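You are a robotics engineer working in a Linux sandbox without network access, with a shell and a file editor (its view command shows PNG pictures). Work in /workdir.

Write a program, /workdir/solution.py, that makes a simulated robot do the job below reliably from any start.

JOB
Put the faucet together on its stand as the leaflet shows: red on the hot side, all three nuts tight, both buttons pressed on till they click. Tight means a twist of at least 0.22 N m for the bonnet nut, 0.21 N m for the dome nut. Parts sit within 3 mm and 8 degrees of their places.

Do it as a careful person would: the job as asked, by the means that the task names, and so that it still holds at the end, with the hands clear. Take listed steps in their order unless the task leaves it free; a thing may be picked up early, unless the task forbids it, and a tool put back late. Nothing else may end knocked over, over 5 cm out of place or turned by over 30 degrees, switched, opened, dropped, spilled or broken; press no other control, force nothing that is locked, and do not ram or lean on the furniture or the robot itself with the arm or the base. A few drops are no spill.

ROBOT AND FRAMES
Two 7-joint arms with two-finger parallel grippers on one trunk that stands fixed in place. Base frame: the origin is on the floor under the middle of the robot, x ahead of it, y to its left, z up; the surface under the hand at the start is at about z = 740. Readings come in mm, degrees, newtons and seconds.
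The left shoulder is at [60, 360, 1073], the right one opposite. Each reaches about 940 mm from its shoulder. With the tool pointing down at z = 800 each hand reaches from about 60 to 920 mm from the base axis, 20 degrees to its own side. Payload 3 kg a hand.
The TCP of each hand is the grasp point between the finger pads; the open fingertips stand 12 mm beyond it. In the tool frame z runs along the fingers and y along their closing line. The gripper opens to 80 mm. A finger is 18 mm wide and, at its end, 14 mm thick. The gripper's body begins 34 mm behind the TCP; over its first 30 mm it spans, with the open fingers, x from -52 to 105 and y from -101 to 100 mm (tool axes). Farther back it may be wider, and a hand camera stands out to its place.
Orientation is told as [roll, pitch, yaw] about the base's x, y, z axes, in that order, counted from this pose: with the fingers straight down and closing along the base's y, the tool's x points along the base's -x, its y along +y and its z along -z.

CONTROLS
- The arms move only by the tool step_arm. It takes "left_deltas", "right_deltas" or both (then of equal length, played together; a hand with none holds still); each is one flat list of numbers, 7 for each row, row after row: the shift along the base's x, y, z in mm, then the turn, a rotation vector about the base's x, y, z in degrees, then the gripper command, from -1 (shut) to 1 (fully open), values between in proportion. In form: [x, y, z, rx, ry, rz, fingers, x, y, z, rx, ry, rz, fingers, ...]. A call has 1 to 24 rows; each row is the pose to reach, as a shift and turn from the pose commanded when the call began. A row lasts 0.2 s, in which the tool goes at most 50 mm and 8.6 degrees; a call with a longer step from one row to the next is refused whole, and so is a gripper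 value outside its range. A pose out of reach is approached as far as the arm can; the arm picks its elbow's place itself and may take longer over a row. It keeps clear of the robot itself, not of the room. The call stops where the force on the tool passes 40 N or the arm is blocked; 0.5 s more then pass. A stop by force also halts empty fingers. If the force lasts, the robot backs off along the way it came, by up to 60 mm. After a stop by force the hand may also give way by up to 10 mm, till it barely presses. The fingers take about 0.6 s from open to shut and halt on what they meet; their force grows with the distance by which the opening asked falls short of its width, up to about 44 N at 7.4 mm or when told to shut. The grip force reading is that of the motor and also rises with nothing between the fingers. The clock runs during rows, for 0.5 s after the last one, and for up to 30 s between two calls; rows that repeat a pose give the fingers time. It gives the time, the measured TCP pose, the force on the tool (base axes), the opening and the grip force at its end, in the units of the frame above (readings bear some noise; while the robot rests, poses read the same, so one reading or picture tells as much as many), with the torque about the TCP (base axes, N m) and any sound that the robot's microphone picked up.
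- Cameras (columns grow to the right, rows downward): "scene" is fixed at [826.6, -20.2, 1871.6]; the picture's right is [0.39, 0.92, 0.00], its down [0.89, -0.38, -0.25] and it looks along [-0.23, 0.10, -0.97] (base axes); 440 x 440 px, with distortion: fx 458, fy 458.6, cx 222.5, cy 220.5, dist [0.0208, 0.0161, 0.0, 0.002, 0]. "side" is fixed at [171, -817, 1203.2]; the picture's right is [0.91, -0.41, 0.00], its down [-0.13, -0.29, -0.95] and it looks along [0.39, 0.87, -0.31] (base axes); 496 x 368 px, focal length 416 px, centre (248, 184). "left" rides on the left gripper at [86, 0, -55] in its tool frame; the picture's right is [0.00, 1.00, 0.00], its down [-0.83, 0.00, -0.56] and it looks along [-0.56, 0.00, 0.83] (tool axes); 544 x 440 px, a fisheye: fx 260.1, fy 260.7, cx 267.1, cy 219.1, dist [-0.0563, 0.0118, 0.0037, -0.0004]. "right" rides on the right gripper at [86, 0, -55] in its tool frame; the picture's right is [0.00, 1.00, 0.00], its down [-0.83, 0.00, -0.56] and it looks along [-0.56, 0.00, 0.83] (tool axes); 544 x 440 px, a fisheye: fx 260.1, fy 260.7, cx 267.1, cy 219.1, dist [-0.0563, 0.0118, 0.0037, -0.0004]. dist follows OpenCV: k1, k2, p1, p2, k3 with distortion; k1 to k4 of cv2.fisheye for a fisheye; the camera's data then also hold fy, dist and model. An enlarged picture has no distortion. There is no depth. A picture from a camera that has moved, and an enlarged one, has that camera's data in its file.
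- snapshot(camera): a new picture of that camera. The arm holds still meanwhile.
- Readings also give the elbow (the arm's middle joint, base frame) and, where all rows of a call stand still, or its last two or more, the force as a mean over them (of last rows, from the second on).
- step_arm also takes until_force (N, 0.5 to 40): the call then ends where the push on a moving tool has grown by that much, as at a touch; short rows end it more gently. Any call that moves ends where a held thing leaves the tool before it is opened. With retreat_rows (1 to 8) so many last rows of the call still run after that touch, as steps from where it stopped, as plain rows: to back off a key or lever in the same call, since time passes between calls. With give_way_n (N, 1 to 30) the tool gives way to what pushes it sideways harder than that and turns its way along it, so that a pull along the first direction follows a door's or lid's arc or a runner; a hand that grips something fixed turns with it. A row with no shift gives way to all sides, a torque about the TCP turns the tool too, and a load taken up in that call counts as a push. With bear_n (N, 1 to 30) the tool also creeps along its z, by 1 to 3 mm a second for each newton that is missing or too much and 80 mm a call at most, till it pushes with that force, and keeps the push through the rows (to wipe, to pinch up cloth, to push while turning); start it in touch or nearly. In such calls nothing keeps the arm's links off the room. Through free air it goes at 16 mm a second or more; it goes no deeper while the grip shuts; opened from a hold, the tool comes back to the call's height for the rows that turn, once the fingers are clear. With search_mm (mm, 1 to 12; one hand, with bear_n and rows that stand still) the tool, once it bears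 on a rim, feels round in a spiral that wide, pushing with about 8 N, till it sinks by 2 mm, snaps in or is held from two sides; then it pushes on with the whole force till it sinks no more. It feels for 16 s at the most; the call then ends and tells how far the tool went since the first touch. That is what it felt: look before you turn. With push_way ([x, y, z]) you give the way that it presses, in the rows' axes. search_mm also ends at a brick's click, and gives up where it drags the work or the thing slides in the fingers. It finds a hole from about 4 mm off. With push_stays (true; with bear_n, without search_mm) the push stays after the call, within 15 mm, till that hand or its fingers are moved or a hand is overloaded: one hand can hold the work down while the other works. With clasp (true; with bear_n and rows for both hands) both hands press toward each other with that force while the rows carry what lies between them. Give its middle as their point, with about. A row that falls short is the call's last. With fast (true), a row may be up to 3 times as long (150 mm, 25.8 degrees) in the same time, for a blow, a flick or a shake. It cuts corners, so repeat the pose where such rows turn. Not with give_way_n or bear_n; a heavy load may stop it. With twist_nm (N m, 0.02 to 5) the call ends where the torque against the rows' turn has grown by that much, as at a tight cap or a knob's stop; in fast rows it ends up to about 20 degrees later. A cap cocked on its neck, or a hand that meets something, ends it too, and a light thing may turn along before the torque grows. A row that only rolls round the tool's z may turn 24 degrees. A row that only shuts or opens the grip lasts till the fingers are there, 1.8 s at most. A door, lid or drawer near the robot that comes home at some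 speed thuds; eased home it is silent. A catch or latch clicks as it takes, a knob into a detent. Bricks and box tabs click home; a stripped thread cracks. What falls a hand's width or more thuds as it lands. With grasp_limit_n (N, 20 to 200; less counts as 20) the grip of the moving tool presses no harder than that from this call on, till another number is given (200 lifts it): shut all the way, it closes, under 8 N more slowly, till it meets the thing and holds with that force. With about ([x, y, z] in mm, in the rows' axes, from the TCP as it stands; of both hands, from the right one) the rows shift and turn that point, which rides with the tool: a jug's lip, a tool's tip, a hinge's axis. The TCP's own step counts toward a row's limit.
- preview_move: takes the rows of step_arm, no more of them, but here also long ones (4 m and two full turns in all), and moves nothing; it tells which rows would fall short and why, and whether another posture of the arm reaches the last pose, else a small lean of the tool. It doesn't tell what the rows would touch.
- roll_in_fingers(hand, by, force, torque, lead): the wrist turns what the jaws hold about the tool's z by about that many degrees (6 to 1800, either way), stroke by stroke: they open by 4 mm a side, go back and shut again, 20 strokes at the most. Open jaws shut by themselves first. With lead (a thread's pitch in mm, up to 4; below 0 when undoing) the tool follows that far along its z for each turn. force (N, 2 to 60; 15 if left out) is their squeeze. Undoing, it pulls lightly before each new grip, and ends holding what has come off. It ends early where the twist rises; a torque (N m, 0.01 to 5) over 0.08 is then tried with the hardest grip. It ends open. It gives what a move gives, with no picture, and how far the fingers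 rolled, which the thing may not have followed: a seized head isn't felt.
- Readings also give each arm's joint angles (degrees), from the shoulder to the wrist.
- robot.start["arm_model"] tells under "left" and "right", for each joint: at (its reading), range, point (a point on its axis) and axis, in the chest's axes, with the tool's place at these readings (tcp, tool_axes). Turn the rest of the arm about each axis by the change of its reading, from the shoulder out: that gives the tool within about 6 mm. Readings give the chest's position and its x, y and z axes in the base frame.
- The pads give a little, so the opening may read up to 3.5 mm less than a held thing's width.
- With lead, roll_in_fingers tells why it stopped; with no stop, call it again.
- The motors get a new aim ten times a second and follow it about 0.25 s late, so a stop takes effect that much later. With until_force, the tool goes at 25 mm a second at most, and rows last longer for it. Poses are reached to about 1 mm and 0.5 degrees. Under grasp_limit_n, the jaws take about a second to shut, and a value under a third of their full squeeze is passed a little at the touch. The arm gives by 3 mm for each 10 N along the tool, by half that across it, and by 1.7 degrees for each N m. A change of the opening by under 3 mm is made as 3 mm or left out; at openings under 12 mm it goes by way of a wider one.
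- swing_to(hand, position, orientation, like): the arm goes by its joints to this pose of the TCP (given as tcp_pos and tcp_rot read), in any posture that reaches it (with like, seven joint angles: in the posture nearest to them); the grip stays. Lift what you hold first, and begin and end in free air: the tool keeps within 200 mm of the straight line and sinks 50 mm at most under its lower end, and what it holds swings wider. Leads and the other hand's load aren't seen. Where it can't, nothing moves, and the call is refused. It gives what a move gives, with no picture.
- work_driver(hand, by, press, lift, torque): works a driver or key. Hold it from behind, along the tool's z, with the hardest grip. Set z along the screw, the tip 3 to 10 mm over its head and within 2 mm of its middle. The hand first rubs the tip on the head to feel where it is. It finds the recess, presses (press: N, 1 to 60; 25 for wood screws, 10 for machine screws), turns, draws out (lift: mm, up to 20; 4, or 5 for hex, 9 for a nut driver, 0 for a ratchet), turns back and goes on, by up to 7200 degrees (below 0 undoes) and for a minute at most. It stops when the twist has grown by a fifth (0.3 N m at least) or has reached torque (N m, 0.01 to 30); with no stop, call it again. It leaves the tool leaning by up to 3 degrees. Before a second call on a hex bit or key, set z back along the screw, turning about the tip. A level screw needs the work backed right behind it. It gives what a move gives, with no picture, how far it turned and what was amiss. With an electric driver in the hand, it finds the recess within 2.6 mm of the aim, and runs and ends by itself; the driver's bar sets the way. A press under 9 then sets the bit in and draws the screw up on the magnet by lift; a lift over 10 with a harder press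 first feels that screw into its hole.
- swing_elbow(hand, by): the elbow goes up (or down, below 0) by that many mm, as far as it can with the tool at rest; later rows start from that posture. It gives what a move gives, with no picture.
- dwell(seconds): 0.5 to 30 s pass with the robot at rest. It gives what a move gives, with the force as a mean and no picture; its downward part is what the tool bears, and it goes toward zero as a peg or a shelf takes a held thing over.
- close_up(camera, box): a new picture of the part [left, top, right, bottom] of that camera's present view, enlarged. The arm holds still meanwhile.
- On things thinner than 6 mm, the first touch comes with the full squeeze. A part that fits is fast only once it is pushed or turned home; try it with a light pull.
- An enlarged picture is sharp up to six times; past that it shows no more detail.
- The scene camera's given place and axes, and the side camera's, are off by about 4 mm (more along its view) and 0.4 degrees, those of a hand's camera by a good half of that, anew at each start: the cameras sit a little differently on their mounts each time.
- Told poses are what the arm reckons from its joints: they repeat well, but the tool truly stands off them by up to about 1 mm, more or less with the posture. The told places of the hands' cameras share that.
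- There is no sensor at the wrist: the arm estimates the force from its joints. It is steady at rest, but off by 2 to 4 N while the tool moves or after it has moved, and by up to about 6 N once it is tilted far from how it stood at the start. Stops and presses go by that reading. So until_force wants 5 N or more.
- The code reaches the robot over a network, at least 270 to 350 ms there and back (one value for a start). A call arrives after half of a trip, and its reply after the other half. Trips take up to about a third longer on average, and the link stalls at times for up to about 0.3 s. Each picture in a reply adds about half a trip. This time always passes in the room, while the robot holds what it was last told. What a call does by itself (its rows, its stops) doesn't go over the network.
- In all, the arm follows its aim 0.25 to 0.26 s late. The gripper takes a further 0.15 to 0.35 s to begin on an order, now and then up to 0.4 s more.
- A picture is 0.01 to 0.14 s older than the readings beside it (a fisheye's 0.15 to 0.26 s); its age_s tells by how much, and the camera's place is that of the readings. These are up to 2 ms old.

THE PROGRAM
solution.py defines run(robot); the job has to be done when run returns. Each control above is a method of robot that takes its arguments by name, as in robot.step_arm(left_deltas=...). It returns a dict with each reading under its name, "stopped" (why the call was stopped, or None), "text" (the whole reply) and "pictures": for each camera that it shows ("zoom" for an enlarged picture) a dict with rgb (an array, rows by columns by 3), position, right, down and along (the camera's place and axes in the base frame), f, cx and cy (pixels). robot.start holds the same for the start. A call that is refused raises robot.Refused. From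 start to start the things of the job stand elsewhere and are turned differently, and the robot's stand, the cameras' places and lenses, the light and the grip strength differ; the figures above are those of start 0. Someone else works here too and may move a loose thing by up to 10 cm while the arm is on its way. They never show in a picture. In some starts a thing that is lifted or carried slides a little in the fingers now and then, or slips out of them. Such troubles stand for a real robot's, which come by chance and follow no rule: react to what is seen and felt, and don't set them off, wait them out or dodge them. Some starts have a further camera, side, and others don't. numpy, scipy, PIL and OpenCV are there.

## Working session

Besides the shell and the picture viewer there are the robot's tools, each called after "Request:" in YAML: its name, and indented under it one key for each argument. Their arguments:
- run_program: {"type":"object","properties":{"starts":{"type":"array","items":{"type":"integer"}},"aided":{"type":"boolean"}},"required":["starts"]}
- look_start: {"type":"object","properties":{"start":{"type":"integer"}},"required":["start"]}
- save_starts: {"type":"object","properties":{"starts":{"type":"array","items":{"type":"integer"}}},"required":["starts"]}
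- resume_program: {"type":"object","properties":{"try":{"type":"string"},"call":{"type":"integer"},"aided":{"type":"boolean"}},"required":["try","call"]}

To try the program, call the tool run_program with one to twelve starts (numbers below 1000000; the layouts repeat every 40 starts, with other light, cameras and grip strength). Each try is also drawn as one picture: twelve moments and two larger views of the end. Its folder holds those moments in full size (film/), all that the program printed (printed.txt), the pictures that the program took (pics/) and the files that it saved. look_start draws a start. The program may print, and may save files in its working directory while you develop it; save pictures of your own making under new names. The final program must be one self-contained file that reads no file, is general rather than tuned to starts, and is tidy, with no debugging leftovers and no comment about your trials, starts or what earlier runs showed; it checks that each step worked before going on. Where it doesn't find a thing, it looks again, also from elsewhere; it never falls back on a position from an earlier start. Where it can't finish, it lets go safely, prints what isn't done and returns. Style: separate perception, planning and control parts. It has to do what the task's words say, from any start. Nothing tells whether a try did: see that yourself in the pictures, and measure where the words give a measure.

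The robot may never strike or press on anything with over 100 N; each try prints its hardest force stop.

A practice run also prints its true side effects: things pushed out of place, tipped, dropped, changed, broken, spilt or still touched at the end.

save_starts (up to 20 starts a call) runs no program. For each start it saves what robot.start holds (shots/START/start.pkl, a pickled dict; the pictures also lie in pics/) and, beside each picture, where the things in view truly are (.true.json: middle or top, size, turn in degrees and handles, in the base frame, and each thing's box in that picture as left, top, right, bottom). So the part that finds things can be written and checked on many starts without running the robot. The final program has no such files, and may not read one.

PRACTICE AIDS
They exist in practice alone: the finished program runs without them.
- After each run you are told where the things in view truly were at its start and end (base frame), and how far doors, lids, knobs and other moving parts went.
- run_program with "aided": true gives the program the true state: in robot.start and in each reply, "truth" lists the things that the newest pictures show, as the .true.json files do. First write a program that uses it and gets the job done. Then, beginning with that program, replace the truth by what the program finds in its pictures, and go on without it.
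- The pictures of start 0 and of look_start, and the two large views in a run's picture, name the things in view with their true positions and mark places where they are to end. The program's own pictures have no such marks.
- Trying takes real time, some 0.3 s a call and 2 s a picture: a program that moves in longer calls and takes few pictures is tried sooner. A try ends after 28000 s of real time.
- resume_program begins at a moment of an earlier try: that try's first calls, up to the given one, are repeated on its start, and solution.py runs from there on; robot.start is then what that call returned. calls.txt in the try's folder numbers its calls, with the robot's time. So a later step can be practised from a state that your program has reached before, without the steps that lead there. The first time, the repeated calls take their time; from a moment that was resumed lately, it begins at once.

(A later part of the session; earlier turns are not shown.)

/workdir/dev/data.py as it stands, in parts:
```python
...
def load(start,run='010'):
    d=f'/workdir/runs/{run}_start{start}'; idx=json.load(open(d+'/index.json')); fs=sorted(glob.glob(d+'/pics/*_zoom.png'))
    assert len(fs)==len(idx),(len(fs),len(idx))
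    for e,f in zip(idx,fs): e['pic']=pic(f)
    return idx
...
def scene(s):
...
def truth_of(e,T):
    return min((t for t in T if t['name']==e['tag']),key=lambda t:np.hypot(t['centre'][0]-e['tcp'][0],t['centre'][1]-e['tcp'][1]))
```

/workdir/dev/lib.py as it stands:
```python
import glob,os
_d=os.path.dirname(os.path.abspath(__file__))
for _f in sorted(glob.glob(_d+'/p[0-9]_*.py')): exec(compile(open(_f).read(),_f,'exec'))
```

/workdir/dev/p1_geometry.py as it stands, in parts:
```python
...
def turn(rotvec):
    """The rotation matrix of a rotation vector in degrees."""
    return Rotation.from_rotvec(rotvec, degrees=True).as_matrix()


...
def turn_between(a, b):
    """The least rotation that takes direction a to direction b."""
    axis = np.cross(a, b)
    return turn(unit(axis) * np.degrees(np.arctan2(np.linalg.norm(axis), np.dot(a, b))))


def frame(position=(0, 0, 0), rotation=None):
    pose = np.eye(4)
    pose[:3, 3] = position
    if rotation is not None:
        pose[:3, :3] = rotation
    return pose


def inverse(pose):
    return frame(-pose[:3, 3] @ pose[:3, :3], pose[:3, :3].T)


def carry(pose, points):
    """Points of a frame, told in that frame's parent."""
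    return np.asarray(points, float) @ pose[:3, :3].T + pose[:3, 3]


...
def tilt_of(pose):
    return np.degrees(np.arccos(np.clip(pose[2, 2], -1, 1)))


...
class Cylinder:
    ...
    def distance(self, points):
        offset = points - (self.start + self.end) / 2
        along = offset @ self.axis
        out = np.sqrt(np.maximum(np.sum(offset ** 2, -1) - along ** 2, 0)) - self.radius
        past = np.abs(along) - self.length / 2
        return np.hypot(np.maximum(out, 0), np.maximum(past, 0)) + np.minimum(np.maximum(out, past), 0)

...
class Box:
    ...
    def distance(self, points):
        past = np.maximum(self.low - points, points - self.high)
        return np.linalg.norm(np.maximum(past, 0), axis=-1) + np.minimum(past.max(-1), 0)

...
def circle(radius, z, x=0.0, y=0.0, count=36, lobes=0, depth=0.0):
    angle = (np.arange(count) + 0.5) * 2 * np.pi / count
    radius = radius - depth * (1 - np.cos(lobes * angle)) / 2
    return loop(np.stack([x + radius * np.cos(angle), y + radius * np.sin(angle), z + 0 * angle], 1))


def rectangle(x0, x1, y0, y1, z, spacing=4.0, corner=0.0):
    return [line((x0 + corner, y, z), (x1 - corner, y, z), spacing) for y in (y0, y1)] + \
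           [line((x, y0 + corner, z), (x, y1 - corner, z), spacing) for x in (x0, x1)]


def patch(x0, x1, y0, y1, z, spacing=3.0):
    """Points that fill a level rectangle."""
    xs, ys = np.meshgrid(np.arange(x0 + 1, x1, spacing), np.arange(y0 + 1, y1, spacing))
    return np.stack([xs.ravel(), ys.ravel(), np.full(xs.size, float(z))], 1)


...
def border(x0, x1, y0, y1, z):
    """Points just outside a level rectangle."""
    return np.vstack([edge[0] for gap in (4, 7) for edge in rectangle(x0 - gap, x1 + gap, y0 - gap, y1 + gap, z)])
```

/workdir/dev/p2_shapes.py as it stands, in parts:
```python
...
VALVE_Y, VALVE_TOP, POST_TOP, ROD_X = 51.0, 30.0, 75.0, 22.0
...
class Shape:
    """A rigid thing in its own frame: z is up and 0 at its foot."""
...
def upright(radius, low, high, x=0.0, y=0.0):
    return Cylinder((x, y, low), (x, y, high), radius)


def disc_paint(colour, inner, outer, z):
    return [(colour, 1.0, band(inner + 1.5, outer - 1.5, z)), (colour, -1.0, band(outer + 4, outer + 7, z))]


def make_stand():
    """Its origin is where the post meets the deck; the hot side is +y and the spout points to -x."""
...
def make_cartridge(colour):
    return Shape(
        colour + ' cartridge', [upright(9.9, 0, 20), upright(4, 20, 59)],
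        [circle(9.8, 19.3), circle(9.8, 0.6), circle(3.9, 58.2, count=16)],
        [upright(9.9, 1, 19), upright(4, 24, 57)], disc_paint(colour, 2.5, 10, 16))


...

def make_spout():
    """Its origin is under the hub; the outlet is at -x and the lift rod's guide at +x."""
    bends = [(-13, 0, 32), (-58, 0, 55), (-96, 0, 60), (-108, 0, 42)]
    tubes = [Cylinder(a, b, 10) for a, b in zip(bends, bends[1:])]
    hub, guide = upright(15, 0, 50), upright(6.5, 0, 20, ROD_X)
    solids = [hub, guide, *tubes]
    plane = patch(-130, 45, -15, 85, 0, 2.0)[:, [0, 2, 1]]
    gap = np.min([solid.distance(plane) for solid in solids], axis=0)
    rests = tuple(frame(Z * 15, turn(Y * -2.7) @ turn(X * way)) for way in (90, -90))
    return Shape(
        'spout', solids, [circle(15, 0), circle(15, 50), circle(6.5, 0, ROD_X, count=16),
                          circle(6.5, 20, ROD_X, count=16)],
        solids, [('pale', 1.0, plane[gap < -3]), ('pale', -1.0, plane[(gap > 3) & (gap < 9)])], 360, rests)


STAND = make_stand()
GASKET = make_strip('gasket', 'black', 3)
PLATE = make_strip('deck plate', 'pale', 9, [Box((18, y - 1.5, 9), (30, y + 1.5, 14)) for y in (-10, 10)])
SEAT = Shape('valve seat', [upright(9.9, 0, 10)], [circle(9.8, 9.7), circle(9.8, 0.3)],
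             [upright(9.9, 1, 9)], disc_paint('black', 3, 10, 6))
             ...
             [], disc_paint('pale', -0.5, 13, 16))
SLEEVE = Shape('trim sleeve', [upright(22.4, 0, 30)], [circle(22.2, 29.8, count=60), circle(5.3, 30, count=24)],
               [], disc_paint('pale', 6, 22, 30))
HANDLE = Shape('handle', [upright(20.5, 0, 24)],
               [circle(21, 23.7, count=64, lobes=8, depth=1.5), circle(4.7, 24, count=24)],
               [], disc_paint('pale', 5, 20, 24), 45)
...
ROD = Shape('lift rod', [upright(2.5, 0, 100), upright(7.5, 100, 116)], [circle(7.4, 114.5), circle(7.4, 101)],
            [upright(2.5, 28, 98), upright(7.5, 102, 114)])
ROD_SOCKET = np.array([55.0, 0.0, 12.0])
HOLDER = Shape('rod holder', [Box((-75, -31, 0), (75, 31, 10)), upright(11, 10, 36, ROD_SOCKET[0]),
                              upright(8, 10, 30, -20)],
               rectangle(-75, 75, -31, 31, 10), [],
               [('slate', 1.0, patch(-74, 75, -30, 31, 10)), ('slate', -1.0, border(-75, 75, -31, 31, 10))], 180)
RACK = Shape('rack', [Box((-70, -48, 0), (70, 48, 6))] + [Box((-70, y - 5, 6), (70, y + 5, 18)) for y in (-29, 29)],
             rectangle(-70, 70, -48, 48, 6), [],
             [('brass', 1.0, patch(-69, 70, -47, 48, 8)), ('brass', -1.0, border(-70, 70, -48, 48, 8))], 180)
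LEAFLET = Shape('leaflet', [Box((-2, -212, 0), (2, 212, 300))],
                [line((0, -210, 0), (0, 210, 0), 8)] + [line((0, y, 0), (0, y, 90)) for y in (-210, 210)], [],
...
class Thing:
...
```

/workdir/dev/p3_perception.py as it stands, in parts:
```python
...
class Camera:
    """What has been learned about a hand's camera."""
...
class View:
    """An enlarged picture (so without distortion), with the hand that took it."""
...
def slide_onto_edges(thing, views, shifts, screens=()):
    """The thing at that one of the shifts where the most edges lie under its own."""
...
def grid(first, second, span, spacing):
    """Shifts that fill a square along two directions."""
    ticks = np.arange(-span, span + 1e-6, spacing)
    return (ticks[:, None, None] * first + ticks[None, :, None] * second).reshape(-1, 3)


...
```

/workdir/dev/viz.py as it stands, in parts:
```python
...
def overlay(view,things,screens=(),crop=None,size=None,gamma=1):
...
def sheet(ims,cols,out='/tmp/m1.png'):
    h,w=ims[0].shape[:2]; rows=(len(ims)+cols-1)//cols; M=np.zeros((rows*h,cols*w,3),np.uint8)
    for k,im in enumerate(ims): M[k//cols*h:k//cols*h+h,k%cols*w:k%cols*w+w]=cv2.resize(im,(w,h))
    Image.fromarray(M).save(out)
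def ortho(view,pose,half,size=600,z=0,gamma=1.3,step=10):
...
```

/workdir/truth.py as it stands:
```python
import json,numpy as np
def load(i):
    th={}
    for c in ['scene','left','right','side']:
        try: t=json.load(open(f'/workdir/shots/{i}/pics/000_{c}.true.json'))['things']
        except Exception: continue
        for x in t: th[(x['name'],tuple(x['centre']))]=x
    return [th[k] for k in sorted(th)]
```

View /tmp/m1.png

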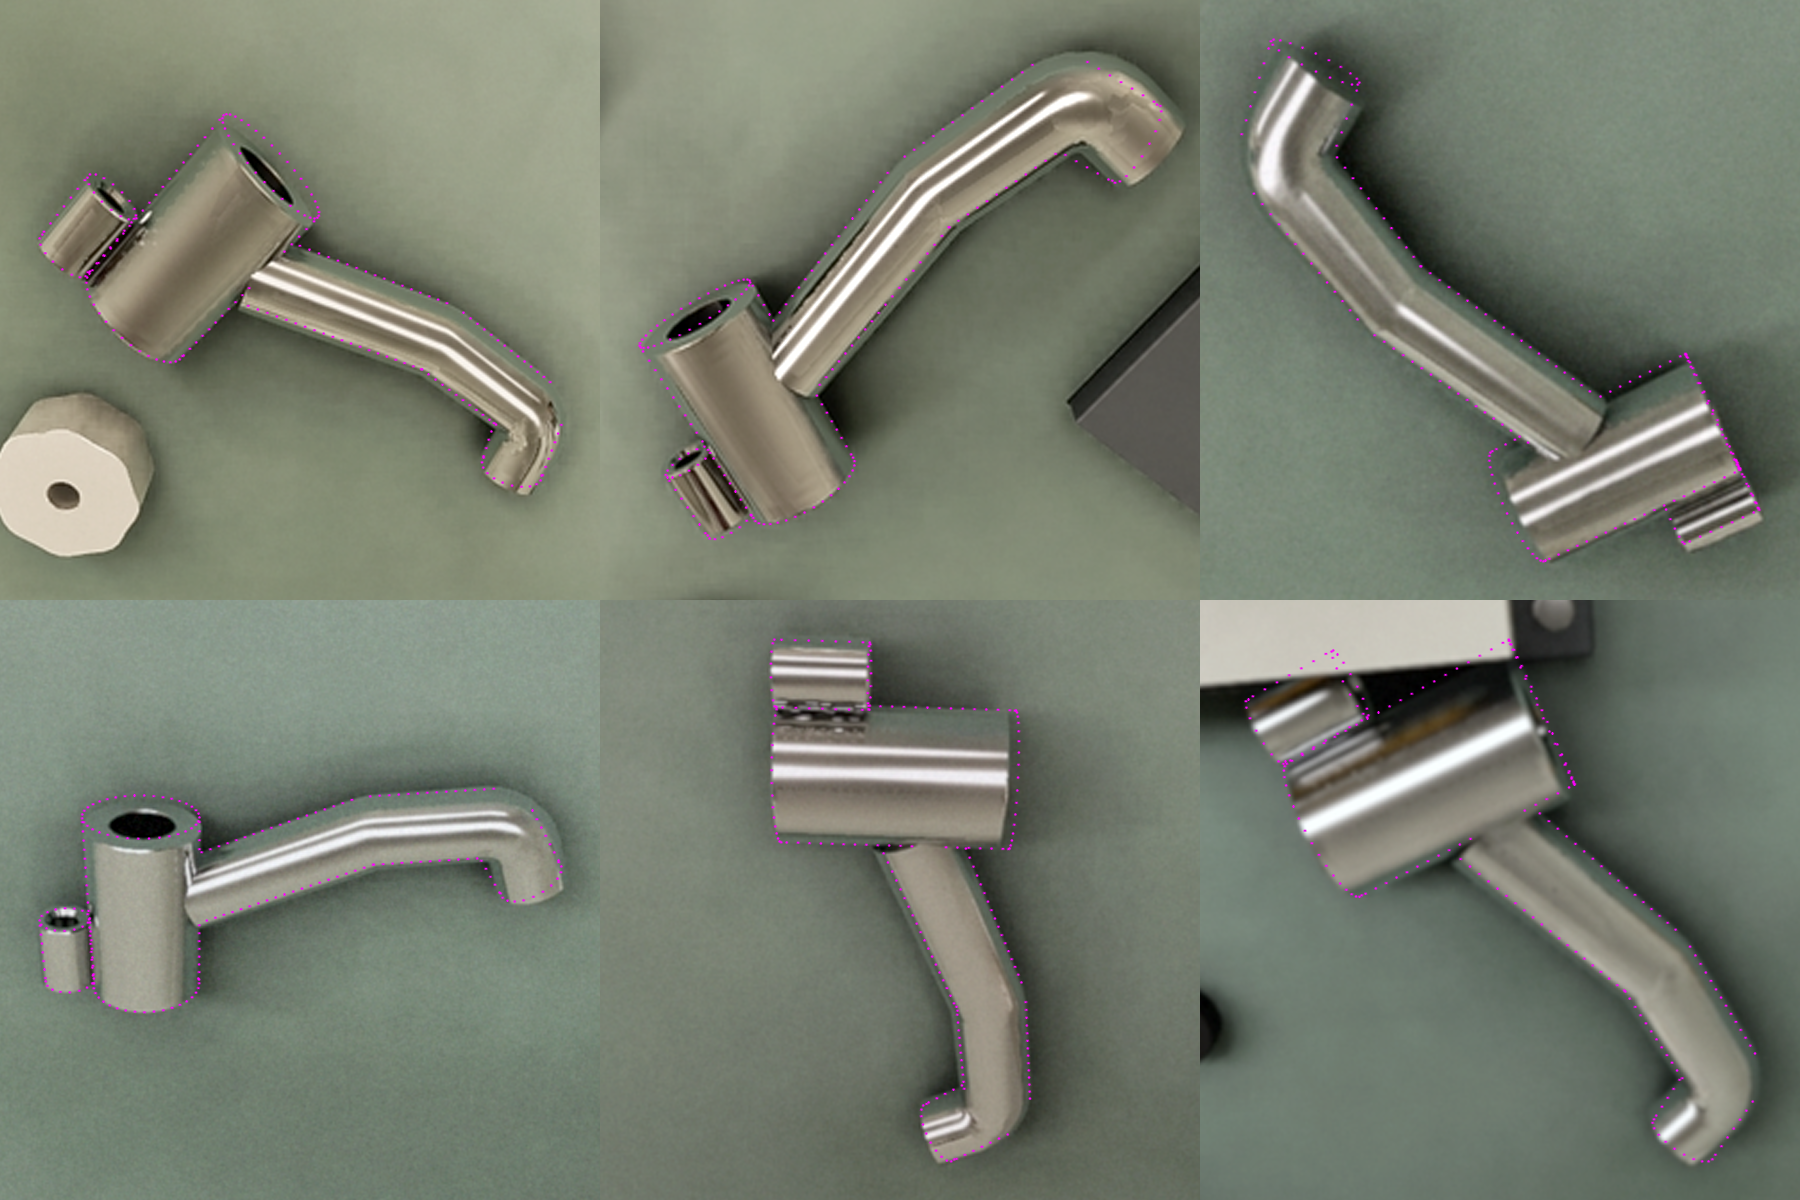

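```bash
cd /workdir/dev; cat > t6.py <<'E'
from viz import *
import data,sys,pickle
np.set_printoptions(precision=2,suppress=True,linewidth=160)
def mk(p):
    H,R,gr,gh,tr,z0,x1,z1,x2,z2,x3,z3,bore=p
    bends=[(-13,0,z0),(x1,0,z1),(x2,0,z2),(x3,0,z3)]
    tubes=[Cylinder(a,b,tr) for a,b in zip(bends,bends[1:])]
    hub,guide=upright(R,0,H),upright(gr,0,gh,22)
    solids=[hub,guide,*tubes]
    out=circle(tr,0,count=20); F=frame(bends[-1],turn_between(Z,tubes[-1].axis))
    return Shape('s',solids,[circle(R,0),circle(R,H),circle(bore,H,count=24),circle(gr,0,22,count=16),circle(gr,gh,22,count=16),(carry(F,out[0]),out[1]@F[:3,:3].T)],solids)
p=np.array([50,15,6.5,20,9,30,-60,50,-95,55,-106.5,39.3,8.5]); D=[]
for s in data.STARTS:
    idx,T,st=data.scene(s)
    for e in idx:
        if e['tag']=='faucet spout' and s not in(18,16):
            t=data.truth_of(e,T); yaw=t['yaw']+(180 if s==18 else 0)
            pose=frame([*t['centre'][:2],740+(7 if s==18 else 0)],turn(Z*yaw))@frame([44,35,0])@frame(Z*15,turn(Y*-3.3)@turn(X*90))
            th=slide_onto_edges(Thing(mk(p),pose),[e['view']],grid(X,Y,6,.5)); D.append([e['view'],th.pose])
def F(sh,v,P): return fit(Thing(sh,P),[v],[2,2,.1,.2,.2,2],reach=1.5)
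def sc(p):
    sh=mk(p); return np.mean([F(sh,v,P).score for v,P in D])
for it,ds in enumerate([(0,-1,1,-2,2),(0,-.5,.5),(0,-.25,.25)]):
    for k in range(len(p)):
        c=[p+np.eye(len(p))[k]*d*(.4 if k in(1,2,4,12) else 1) for d in ds]; p=max(c,key=sc)
    for d in D: d[1]=F(mk(p),*d).pose
    print(p,sc(p))
sheet([overlay(v,[Thing(mk(p),P)],crop=1.15,size=500,gamma=1.2) for v,P in D[:6]],3)
E
time python t6.py
```

```text
[  49.    15.     7.3   19.     9.8   29.   -60.    50.   -95.    55.  -105.5   38.3    8.1] 0.6178581675633776
[  49.    15.     7.5   19.     9.8   29.   -60.    50.5  -94.5   55.5 -105.    37.8    8.1] 0.642208490959577
[  49.     15.      7.6    19.      9.8    29.25  -59.75   50.5   -94.75   55.75 -104.75   37.8     8.1 ] 0.6632794388600473
real	0m32.389s
user	0m32.305s
sys	0m0.267s
```

View /tmp/m1.png

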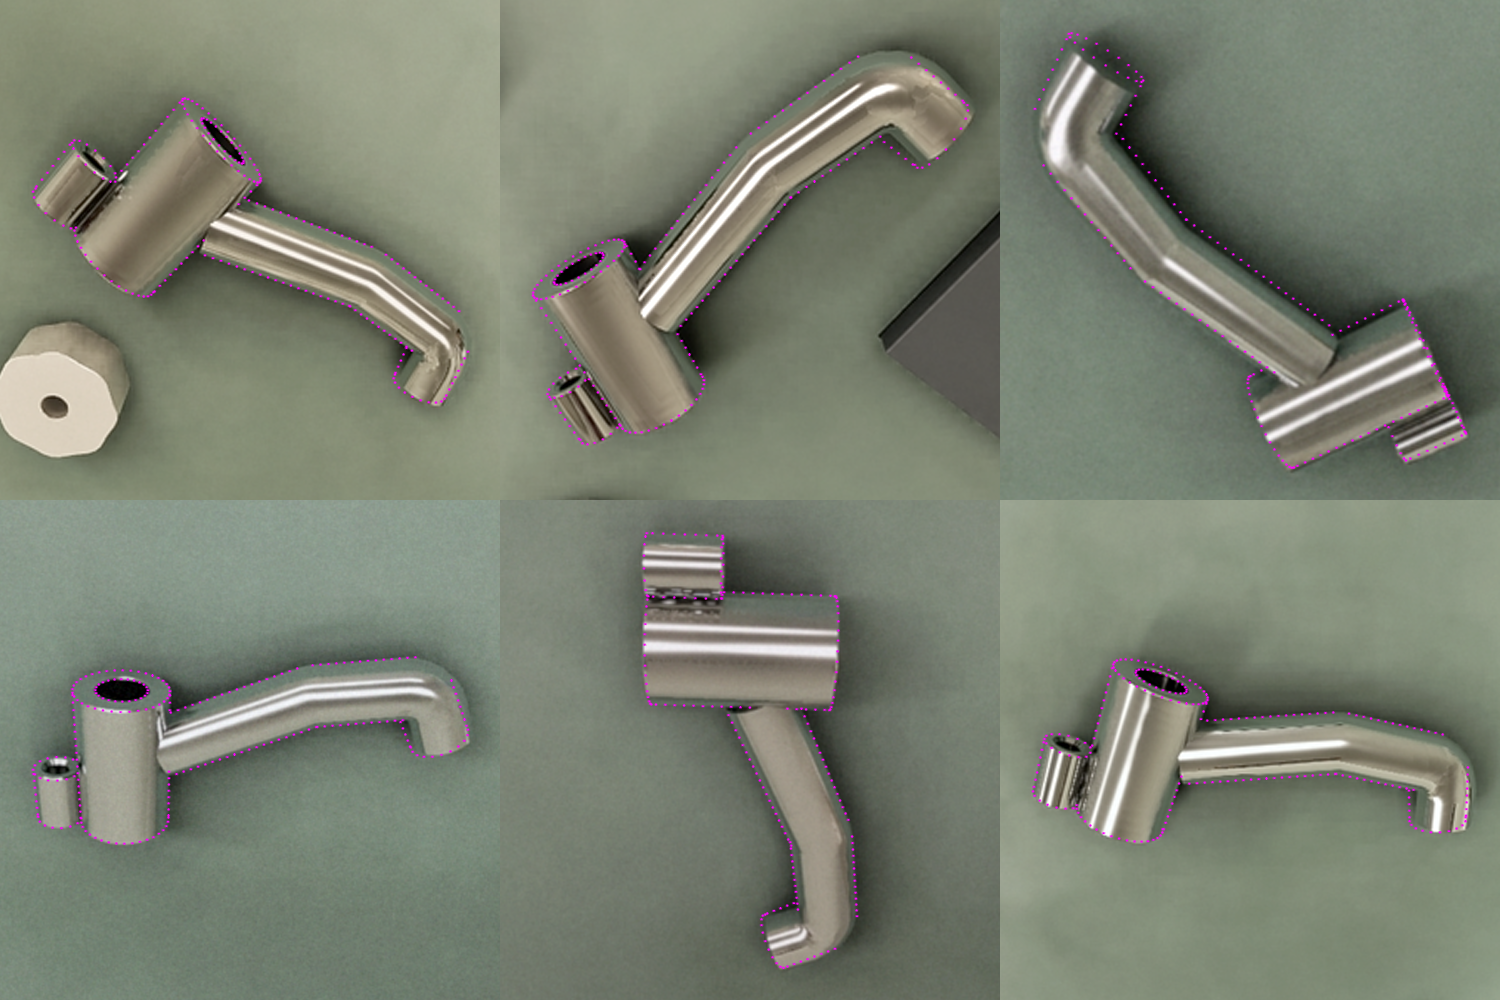

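```bash
cd /workdir/dev; cat > t7.py <<'E'
from viz import *
import data,sys,pickle
np.set_printoptions(precision=2,suppress=True,linewidth=160)
ims=[]
for s in (4,9,14):
    idx,T,st=data.scene(s)
    for e in idx:
        if e['tag']=='lift rod':
            t=data.truth_of(e,T); print(s,t['centre'],t['yaw'],t['tilt'],t['foot_top_z'],np.array(e['tcp']))
            ims.append(ortho(e['view'],frame([*t['centre'][:2],740],turn(Z*t['yaw'])),140,600,10))
        if e['tag']=='deck gasket':
            t=data.truth_of(e,T); print(s,t['centre'],t['yaw'],t['tilt'],t['foot_top_z'],np.array(e['tcp']))
            ims.append(ortho(e['view'],frame([*t['centre'][:2],740],turn(Z*t['yaw'])),140,600,18))
sheet(ims,3)
E
python t7.py
```

```text
4 [705.0, 248.0, 759.0] -102.0 0 [758.0, 761.0] [705.2 248.7 920.1]
4 [688.0, -254.0, 810.0] -105.0 2 [752.0, 868.0] [ 688.7 -253.2  920.3]
9 [612.0, 186.0, 759.0] -88.0 0 [758.0, 761.0] [612.8 186.  920.7]
9 [702.0, -322.0, 810.0] -71.0 2 [752.0, 868.0] [ 702.3 -322.6  920. ]
14 [702.0, 382.0, 759.0] -74.0 0 [758.0, 761.0] [702.8 381.5 920.8]
14 [700.0, -58.0, 810.0] -90.0 2 [752.0, 868.0] [701.3 -59.4 919.5]
```

View /tmp/m1.png

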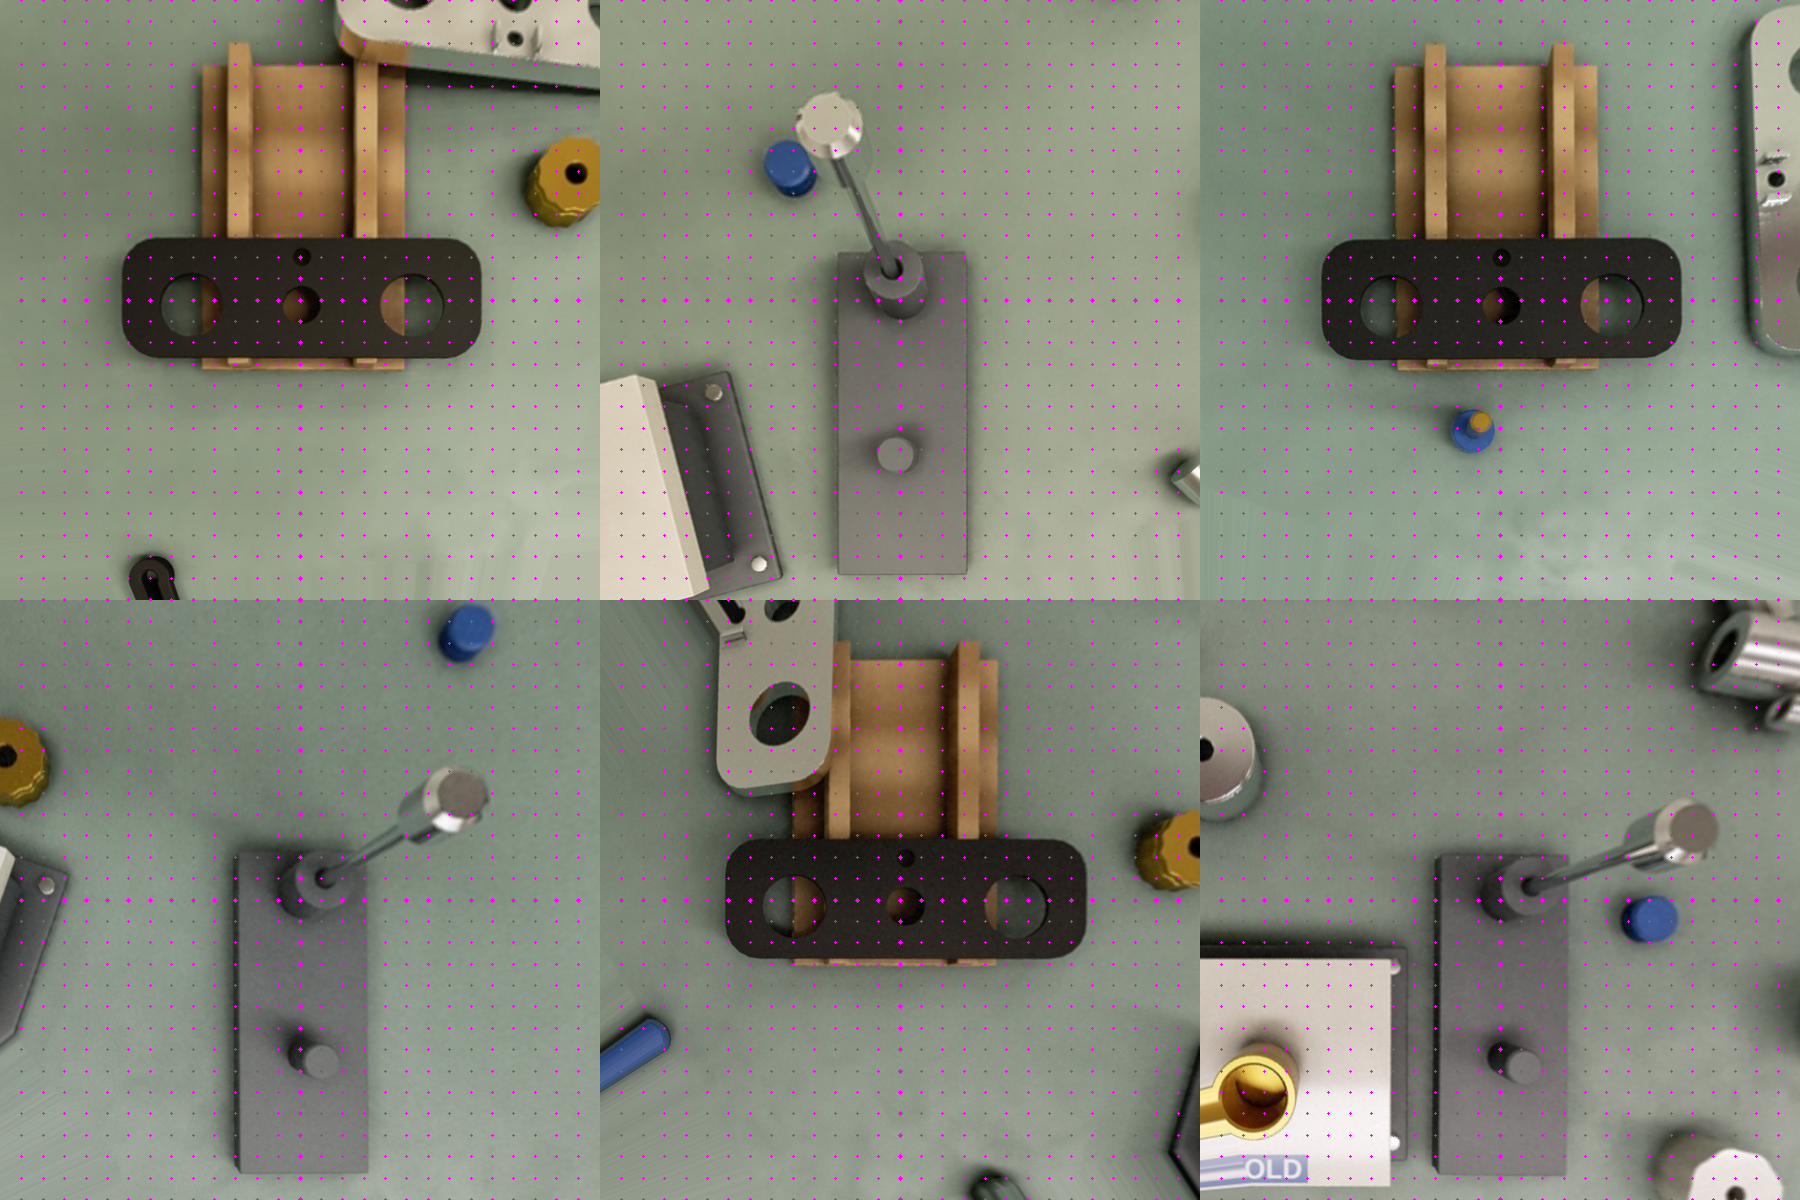

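```bash
cd /workdir/dev; python - <<'E'
import re
s=open('p2_shapes.py').read()
a=s.index('def make_spout'); b=s.index('STAND = make_stand()')
s=s[:a]+'''def make_spout():
    """Its origin is under the hub; the outlet is at -x and the lift rod's guide at +x."""
    bends = [(-13, 0, 29.3), (-60, 0, 50.5), (-95, 0, 55.7), (-105, 0, 38)]
    tubes = [Cylinder(a, b, 9.8) for a, b in zip(bends, bends[1:])]
    solids = [upright(15, 0, 49), upright(7.5, 0, 19, ROD_X), *tubes]
    plane = patch(-130, 45, -15, 85, 0, 2.0)[:, [0, 2, 1]]
    gap = np.min([solid.distance(plane) for solid in solids], axis=0)
    rests = tuple(frame(Z * 15, turn(Y * -3.3) @ turn(X * way)) for way in (90, -90))
    return Shape(
        'spout', solids, [circle(15, 0), circle(15, 49), circle(8.1, 49, count=24),
                          circle(7.5, 0, ROD_X, count=16), circle(7.5, 19, ROD_X, count=16)],
        solids, [('pale', 1.0, plane[gap < -3]), ('pale', -1.0, plane[(gap > 3) & (gap < 9)])], 360, rests)


'''+s[b:]
s=s.replace("circle(21, 23.7, count=64, lobes=8, depth=1.5), circle(4.7, 24, count=24)","circle(21, 23.8, count=64, lobes=8, depth=1.2), circle(4.5, 24, count=24)")
s=s.replace("[circle(9.8, 19.3), circle(9.8, 0.6), circle(3.9, 58.2, count=16)],\n        [upright(9.9, 1, 19),","[circle(9.8, 19.3), circle(3.9, 58.2, count=16)],\n        [upright(9.9, 9, 19),")
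s=s.replace("[circle(9.8, 9.7), circle(9.8, 0.3)]","[circle(9.8, 9.7), circle(9.8, 0.3), circle(4.9, 10, count=20)]")
a=s.index('ROD_SOCKET'); b=s.index('LEAFLET =')
s=s[:a]+'''ROD_SOCKET = np.array([55.0, 0.0, 12.0])
HOLDER = Shape('rod holder', [Box((-75, -30, 0), (75, 30, 10)), upright(11, 10, 36, ROD_SOCKET[0]),
                              upright(7.5, 10, 28, -20)],
               [*rectangle(-75, 75, -30, 30, 10), circle(11, 36, ROD_SOCKET[0]), circle(7.5, 28, -20)], [],
               [('slate', 1.0, patch(-74, 75, -29, 30, 10)), ('slate', -1.0, border(-75, 75, -30, 30, 10))], 360)
RACK = Shape('rack', [Box((-75, -50, 0), (75, 50, 6))] + [Box((-75, y - 5, 6), (75, y + 5, 18)) for y in (-30, 30)],
             rectangle(-75, 75, -50, 50, 6) + [edge for y in (-30, 30) for edge in rectangle(-75, 75, y - 5, y + 5, 18)],
             [], [('brass', 1.0, patch(-74, 75, -49, 50, 8)), ('brass', -1.0, border(-75, 75, -50, 50, 8))], 180)
'''+s[b:]
open('p2_shapes.py','w').write(s)
s=open('p1_geometry.py').read()
s=s.replace("radius = radius - depth * (1 - np.cos(lobes * angle)) / 2","radius = radius - depth * (1 + np.cos(lobes * angle)) / 2")
open('p1_geometry.py','w').write(s)
E
cat > t8.py <<'E'
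from viz import *
import data,sys,pickle
np.set_printoptions(precision=2,suppress=True,linewidth=160)
ims=[]
for s in (4,9,14):
    idx,T,st=data.scene(s)
    for e in idx:
        v=e['view']
        if e['tag']=='lift rod':
            t=data.truth_of(e,T); F=frame([*t['centre'][:2],740],turn(Z*(t['yaw']+90)))
            h=fit(Thing(HOLDER,F@frame([-55,0,0])),[v],[3,3,0,0,0,2],reach=4); r=fit(Thing(ROD,h.pose@frame(ROD_SOCKET)),[v],[.3,.3,0,2,2,0],reach=5)
            print(s,h.score,r.score,r.middle,t['centre'],tilt_of(r.pose))
            ims.append(overlay(v,[h,r],crop=1.1,size=600,gamma=1.3))
        if e['tag']=='deck gasket':
            t=data.truth_of(e,T); F=frame([*t['centre'][:2],740],turn(Z*(t['yaw']+90)))
            g=fit(Thing(GASKET,F@frame([-3.5,0,18])),[v],[3,3,1,0,0,2]); h=fit(Thing(RACK,F@frame([42,0,0])),[v],[4,3,0,0,0,2],[g],reach=5)
            print(s,g.score,h.score,(inverse(g.pose)@h.pose)[:3,3],g.position)
            ims.append(overlay(v,[h,g],[g],crop=1.1,size=600,gamma=1.3))
sheet(ims,3)
E
python t8.py
```

```text
4 0.7522527371041635 0.8270262787688047 [ 48.83  -0.09 -18.06] [701.41 247.74 758.06]
4 0.6308597423423902 0.7132735999112053 [ 688.48 -254.47  809.97] [688.0, -254.0, 810.0] 1.6996042503813216
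9 0.764368783223473 0.8615425761555524 [ 48.95   0.07 -18.29] [608.12 185.36 758.29]
9 0.6210223574201105 0.5512381279484813 [ 704.41 -323.19  810.  ] [702.0, -322.0, 810.0] 0.4888040245014263
14 0.8433772107967655 0.6483685618264424 [ 49.05  -0.44 -19.01] [698.72 379.58 759.01]
14 0.6114562055803741 0.5667691324024762 [699.85 -60.93 809.99] [700.0, -58.0, 810.0] 0.9638668763324412
```

View /tmp/m1.png

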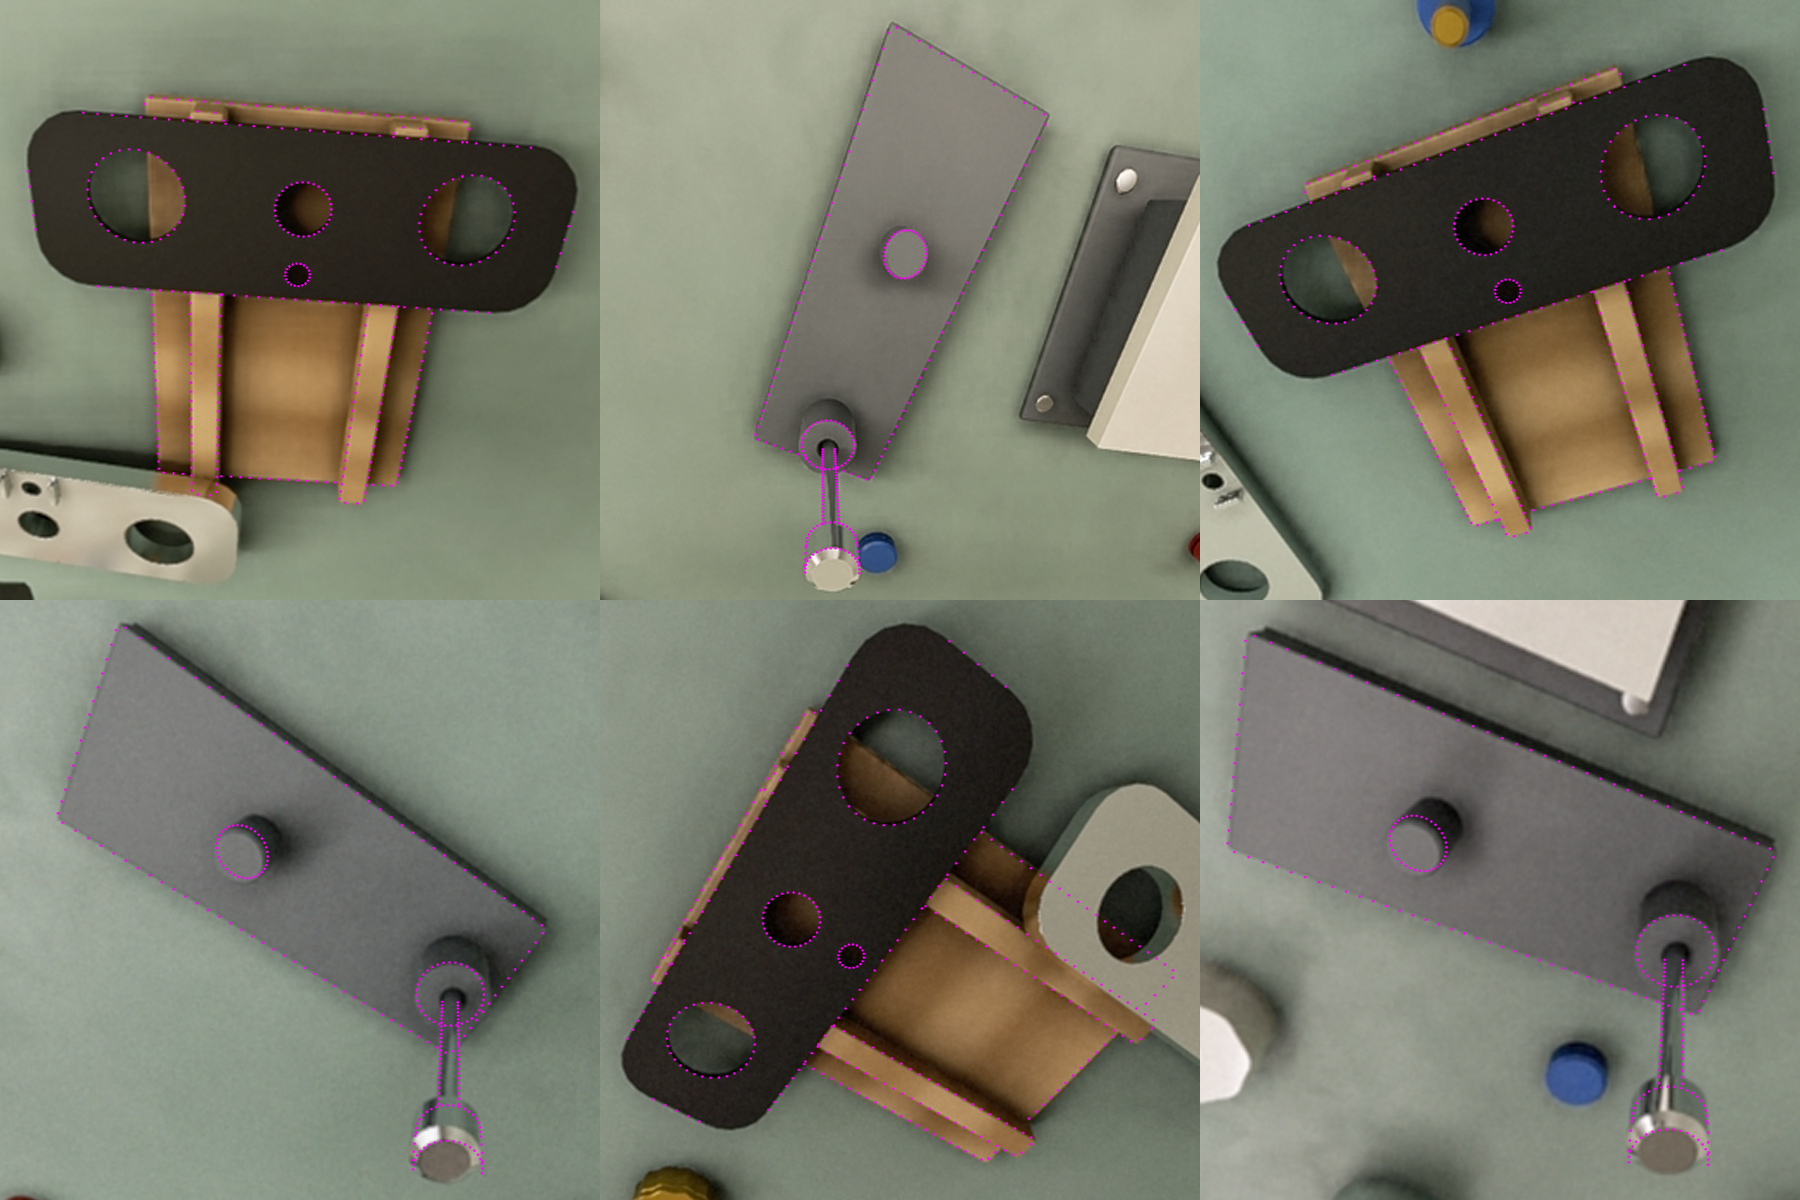

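```bash
cd /workdir/dev; cat > t9.py <<'E'
from viz import *
import data,sys,pickle
np.set_printoptions(precision=2,suppress=True,linewidth=160)
def tune(mk,p,D,slack,steps=((0,-1,1,-2,2),(0,-.5,.5),(0,-.25,.25)),scale=None):
    p=np.array(p,float); scale=np.ones(len(p)) if scale is None else np.array(scale)
    F=lambda sh,v,P: fit(Thing(sh,P),v,slack,reach=1.5)
    sc=lambda p:(lambda sh:np.mean([F(sh,v,P).score for v,P in D]))(mk(p))
    for ds in steps:
        for k in range(len(p)): p=max([p+np.eye(len(p))[k]*d*scale[k] for d in ds],key=sc)
        for d in D: d[1]=F(mk(p),*d).pose
        print(p,sc(p))
    return p
def holder(p):
    z,zb,rb,zp,rp,xp=p
    return Shape('h',[Box((-75,-30,0),(75,30,z)),upright(rb,z,zb,55),upright(rp,z,zp,xp)],[*rectangle(-75,75,-30,30,z),*rectangle(-75,75,-30,30,0),circle(rb,zb,55),circle(rp,zp,xp)])
def rod(p):
    r,k0,k1,rk,rt=p
    return Shape('r',[upright(r,0,k0),upright(rk,k0,k1),upright(rt,k1,116)],[circle(rk,k1),circle(rk,k0),circle(rt,116)],[upright(r,30,k0-3),upright(rk,k0+1,k1-1)])
DH=[];DR=[]
for s in data.STARTS:
    idx,T,st=data.scene(s)
    for e in idx:
        if e['tag']=='lift rod':
            v=e['view']; t=data.truth_of(e,T); F=frame([*t['centre'][:2],740],turn(Z*(t['yaw']+90)))
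            h=fit(Thing(HOLDER,F@frame([-55,0,0])),[v],[3,3,0,0,0,2],reach=4); DH.append([[v],h.pose])
            r=fit(Thing(ROD,h.pose@frame(ROD_SOCKET)),[v],[.5,.5,0,2,2,0],reach=5); DR.append([[v],r.pose])
tune(holder,[11,37,11,31,7,-20],DH,[2,2,0,0,0,1])
p=tune(rod,[2.5,98,113.5,7.5,5.5],DR,[1,1,0,2,2,0],scale=[.3,1,1,.4,.4])
ims=[overlay(v[0],[Thing(rod(p),P)],crop=1.15,size=450,gamma=1.2) for v,P in DR[:5]]
# dome from start 0
pk=pickle.load(open('/workdir/runs/005_start0/dome.pkl','rb')); v=View(pk,Camera())
def dome(p):
    r,z,rt,h=p
    return Shape('d',[upright(r,0,z),upright(rt,z,h)],[circle(r,z),circle(rt,h),circle(r,0)])
th=slide_onto_edges(Thing(dome([14,13.5,10.5,17]),frame([500,45,740])),[v],grid(X,Y,12,.5)); D=[[[v],th.pose]]
p=tune(dome,[14,13.5,10.5,17],D,[2,2,0,0,0,0],scale=[.4,1,.4,1]); ims.append(overlay(v,[Thing(dome(p),D[0][1])],crop=1.5,size=450))
sheet(ims,3)
E
time python t9.py
```

```text
[ 10.  37.  12.  33.   7. -21.] 0.6797589823102855
[ 10.   37.5  12.   33.    7.  -21. ] 0.6890107961770201
[ 10.    37.75  12.    33.25   7.   -20.75] 0.6922742073841773
[  2.5 100.  113.5   7.5   5.5] 0.6794976108303702
[  2.65 100.5  113.5    7.3    5.5 ] 0.7238341335564047
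[  2.65 100.75 113.5    7.3    5.5 ] 0.7373824215288204
[14.  14.5 10.9 18. ] 0.852050371630906
[14.  14.5 10.9 18. ] 0.851169255903952
[14.   14.75 11.   17.75] 0.8808884332763375
real	0m34.908s
user	0m33.996s
sys	0m0.642s
```

View /tmp/m1.png

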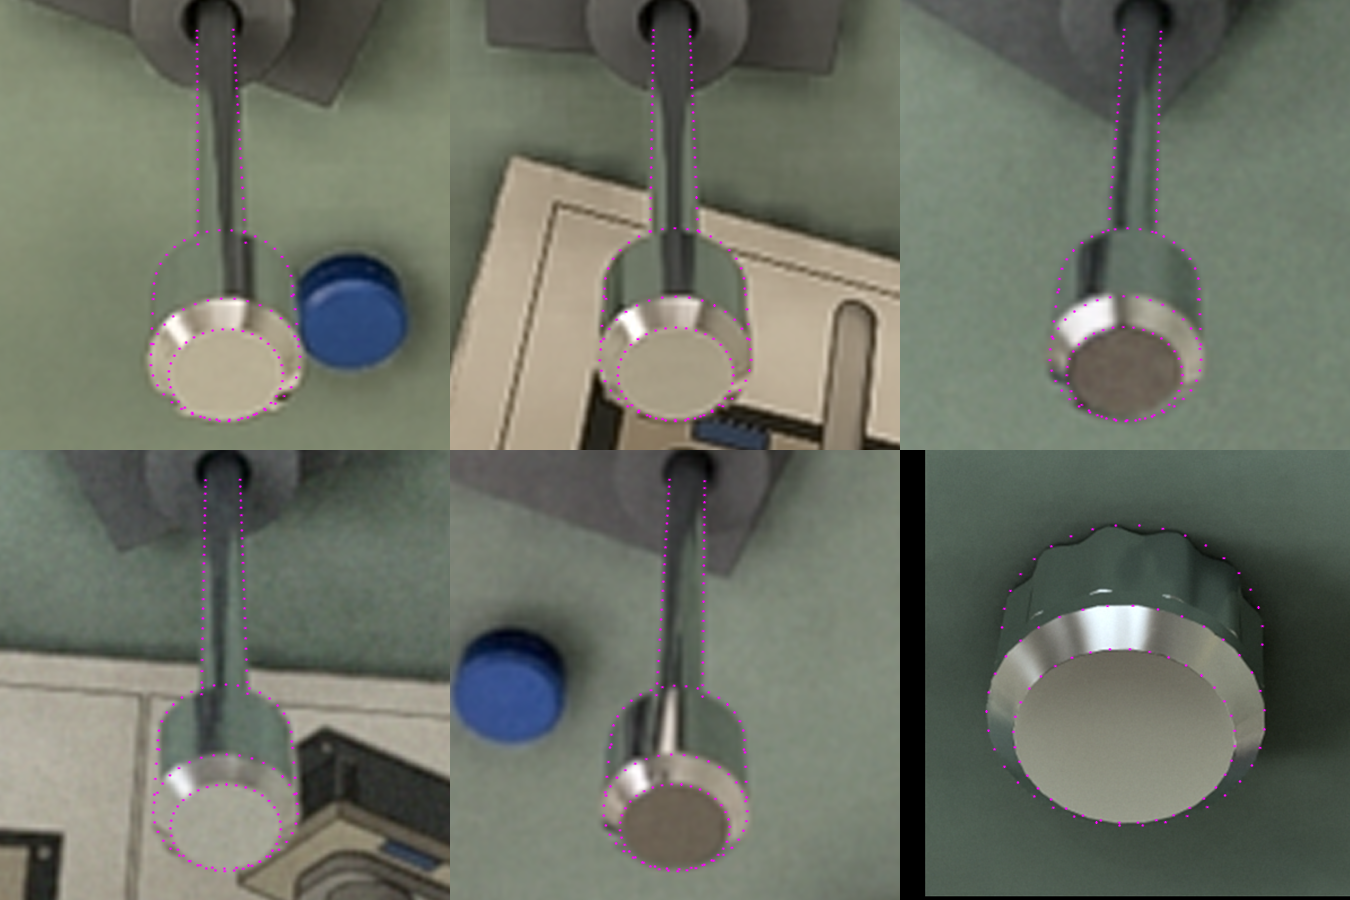

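```bash
cd /workdir/dev; python - <<'E'
s=open('p2_shapes.py').read()
a=s.index("DOME = "); b=s.index("SLEEVE = ")
s=s[:a]+'''DOME = Shape('dome nut', [upright(14, 0, 14.8), upright(11, 14.8, 18)],
             [circle(11, 18), circle(14, 14.8), circle(13.8, 0)], [], disc_paint('pale', -0.5, 13, 16))
'''+s[b:]
a=s.index("ROD = "); b=s.index("RACK = ")
s=s[:a]+'''ROD = Shape('lift rod', [upright(2.6, 0, 100.7), upright(7.3, 100.7, 113.5), upright(5.5, 113.5, 116)],
            [circle(7.3, 100.7), circle(7.3, 113.5), circle(5.5, 116)], [upright(2.6, 2, 98), upright(7.3, 102, 113)])
ROD_SOCKET = np.array([55.0, 0.0, 12.0])
HOLDER = Shape('rod holder', [Box((-75, -30, 0), (75, 30, 10)), upright(12, 10, 38, ROD_SOCKET[0]),
                              upright(7, 10, 33, -20.5)],
               [*rectangle(-75, 75, -30, 30, 10), circle(12, 38, ROD_SOCKET[0]), circle(7, 33, -20.5)], [],
               [('slate', 1.0, patch(-74, 75, -29, 30, 10)), ('slate', -1.0, border(-75, 75, -30, 30, 10))], 360)
'''+s[b:]
open('p2_shapes.py','w').write(s)
E
cd ..; python -c "
import truth
for i in range(20):
    T=truth.load(i); print(i,len(T),[(t['name'],t['tilt'],t['foot_top_z'],t['centre'][:2]) for t in T if (t['tilt'] not in (0,) or t['foot_top_z'][0]>741) and not (t['name'] in('lift rod','deck gasket') and t['tilt']<3) and not (t['name']=='faucet spout' and t['foot_top_z']==[734.,771.])])
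"; cat dev/stands.txt
```

```text
0 16 []
1 16 [('deck plate', 2, [740.0, 759.0], [762.0, 22.0])]
2 16 []
3 16 []
4 16 [('deck plate', 8, [739.0, 775.0], [818.0, 123.0])]
5 16 [('deck plate', 6, [740.0, 771.0], [763.0, 427.0])]
6 16 []
7 16 [('deck plate', 6, [739.0, 773.0], [474.0, 294.0])]
8 16 []
9 16 [('deck plate', 6, [740.0, 760.0], [679.0, 36.0])]
10 16 [('deck plate', 2, [740.0, 760.0], [629.0, 345.0])]
11 16 [('deck plate', 16, [739.0, 780.0], [840.0, 294.0])]
12 16 []
13 16 []
14 16 [('deck plate', 21, [740.0, 772.0], [817.0, 476.0])]
15 16 []
16 16 []
17 16 [('deck plate', 7, [740.0, 774.0], [850.0, 459.0])]
18 16 [('faucet spout', 90, [737.0, 782.0], [653.0, -182.0])]
19 16 []
STANDS= {1050: (616, 55), 1092: (632, -43), 990: (620, -99), 1134: (632, 9), 1232: (631, -44), 1163: (624, -6), 1051: (626, 7), 1015: (627, 0), 1183: (627, -103), 1133: (670, 45), 1080: (607, -24), 1116: (683, 55), 1154: (635, -101), 964: (630, 102), 816: (625, -96), 1182: (686, 50), 1038: (621, 104), 1239: (624, 0), 1086: (626, 97)}
```

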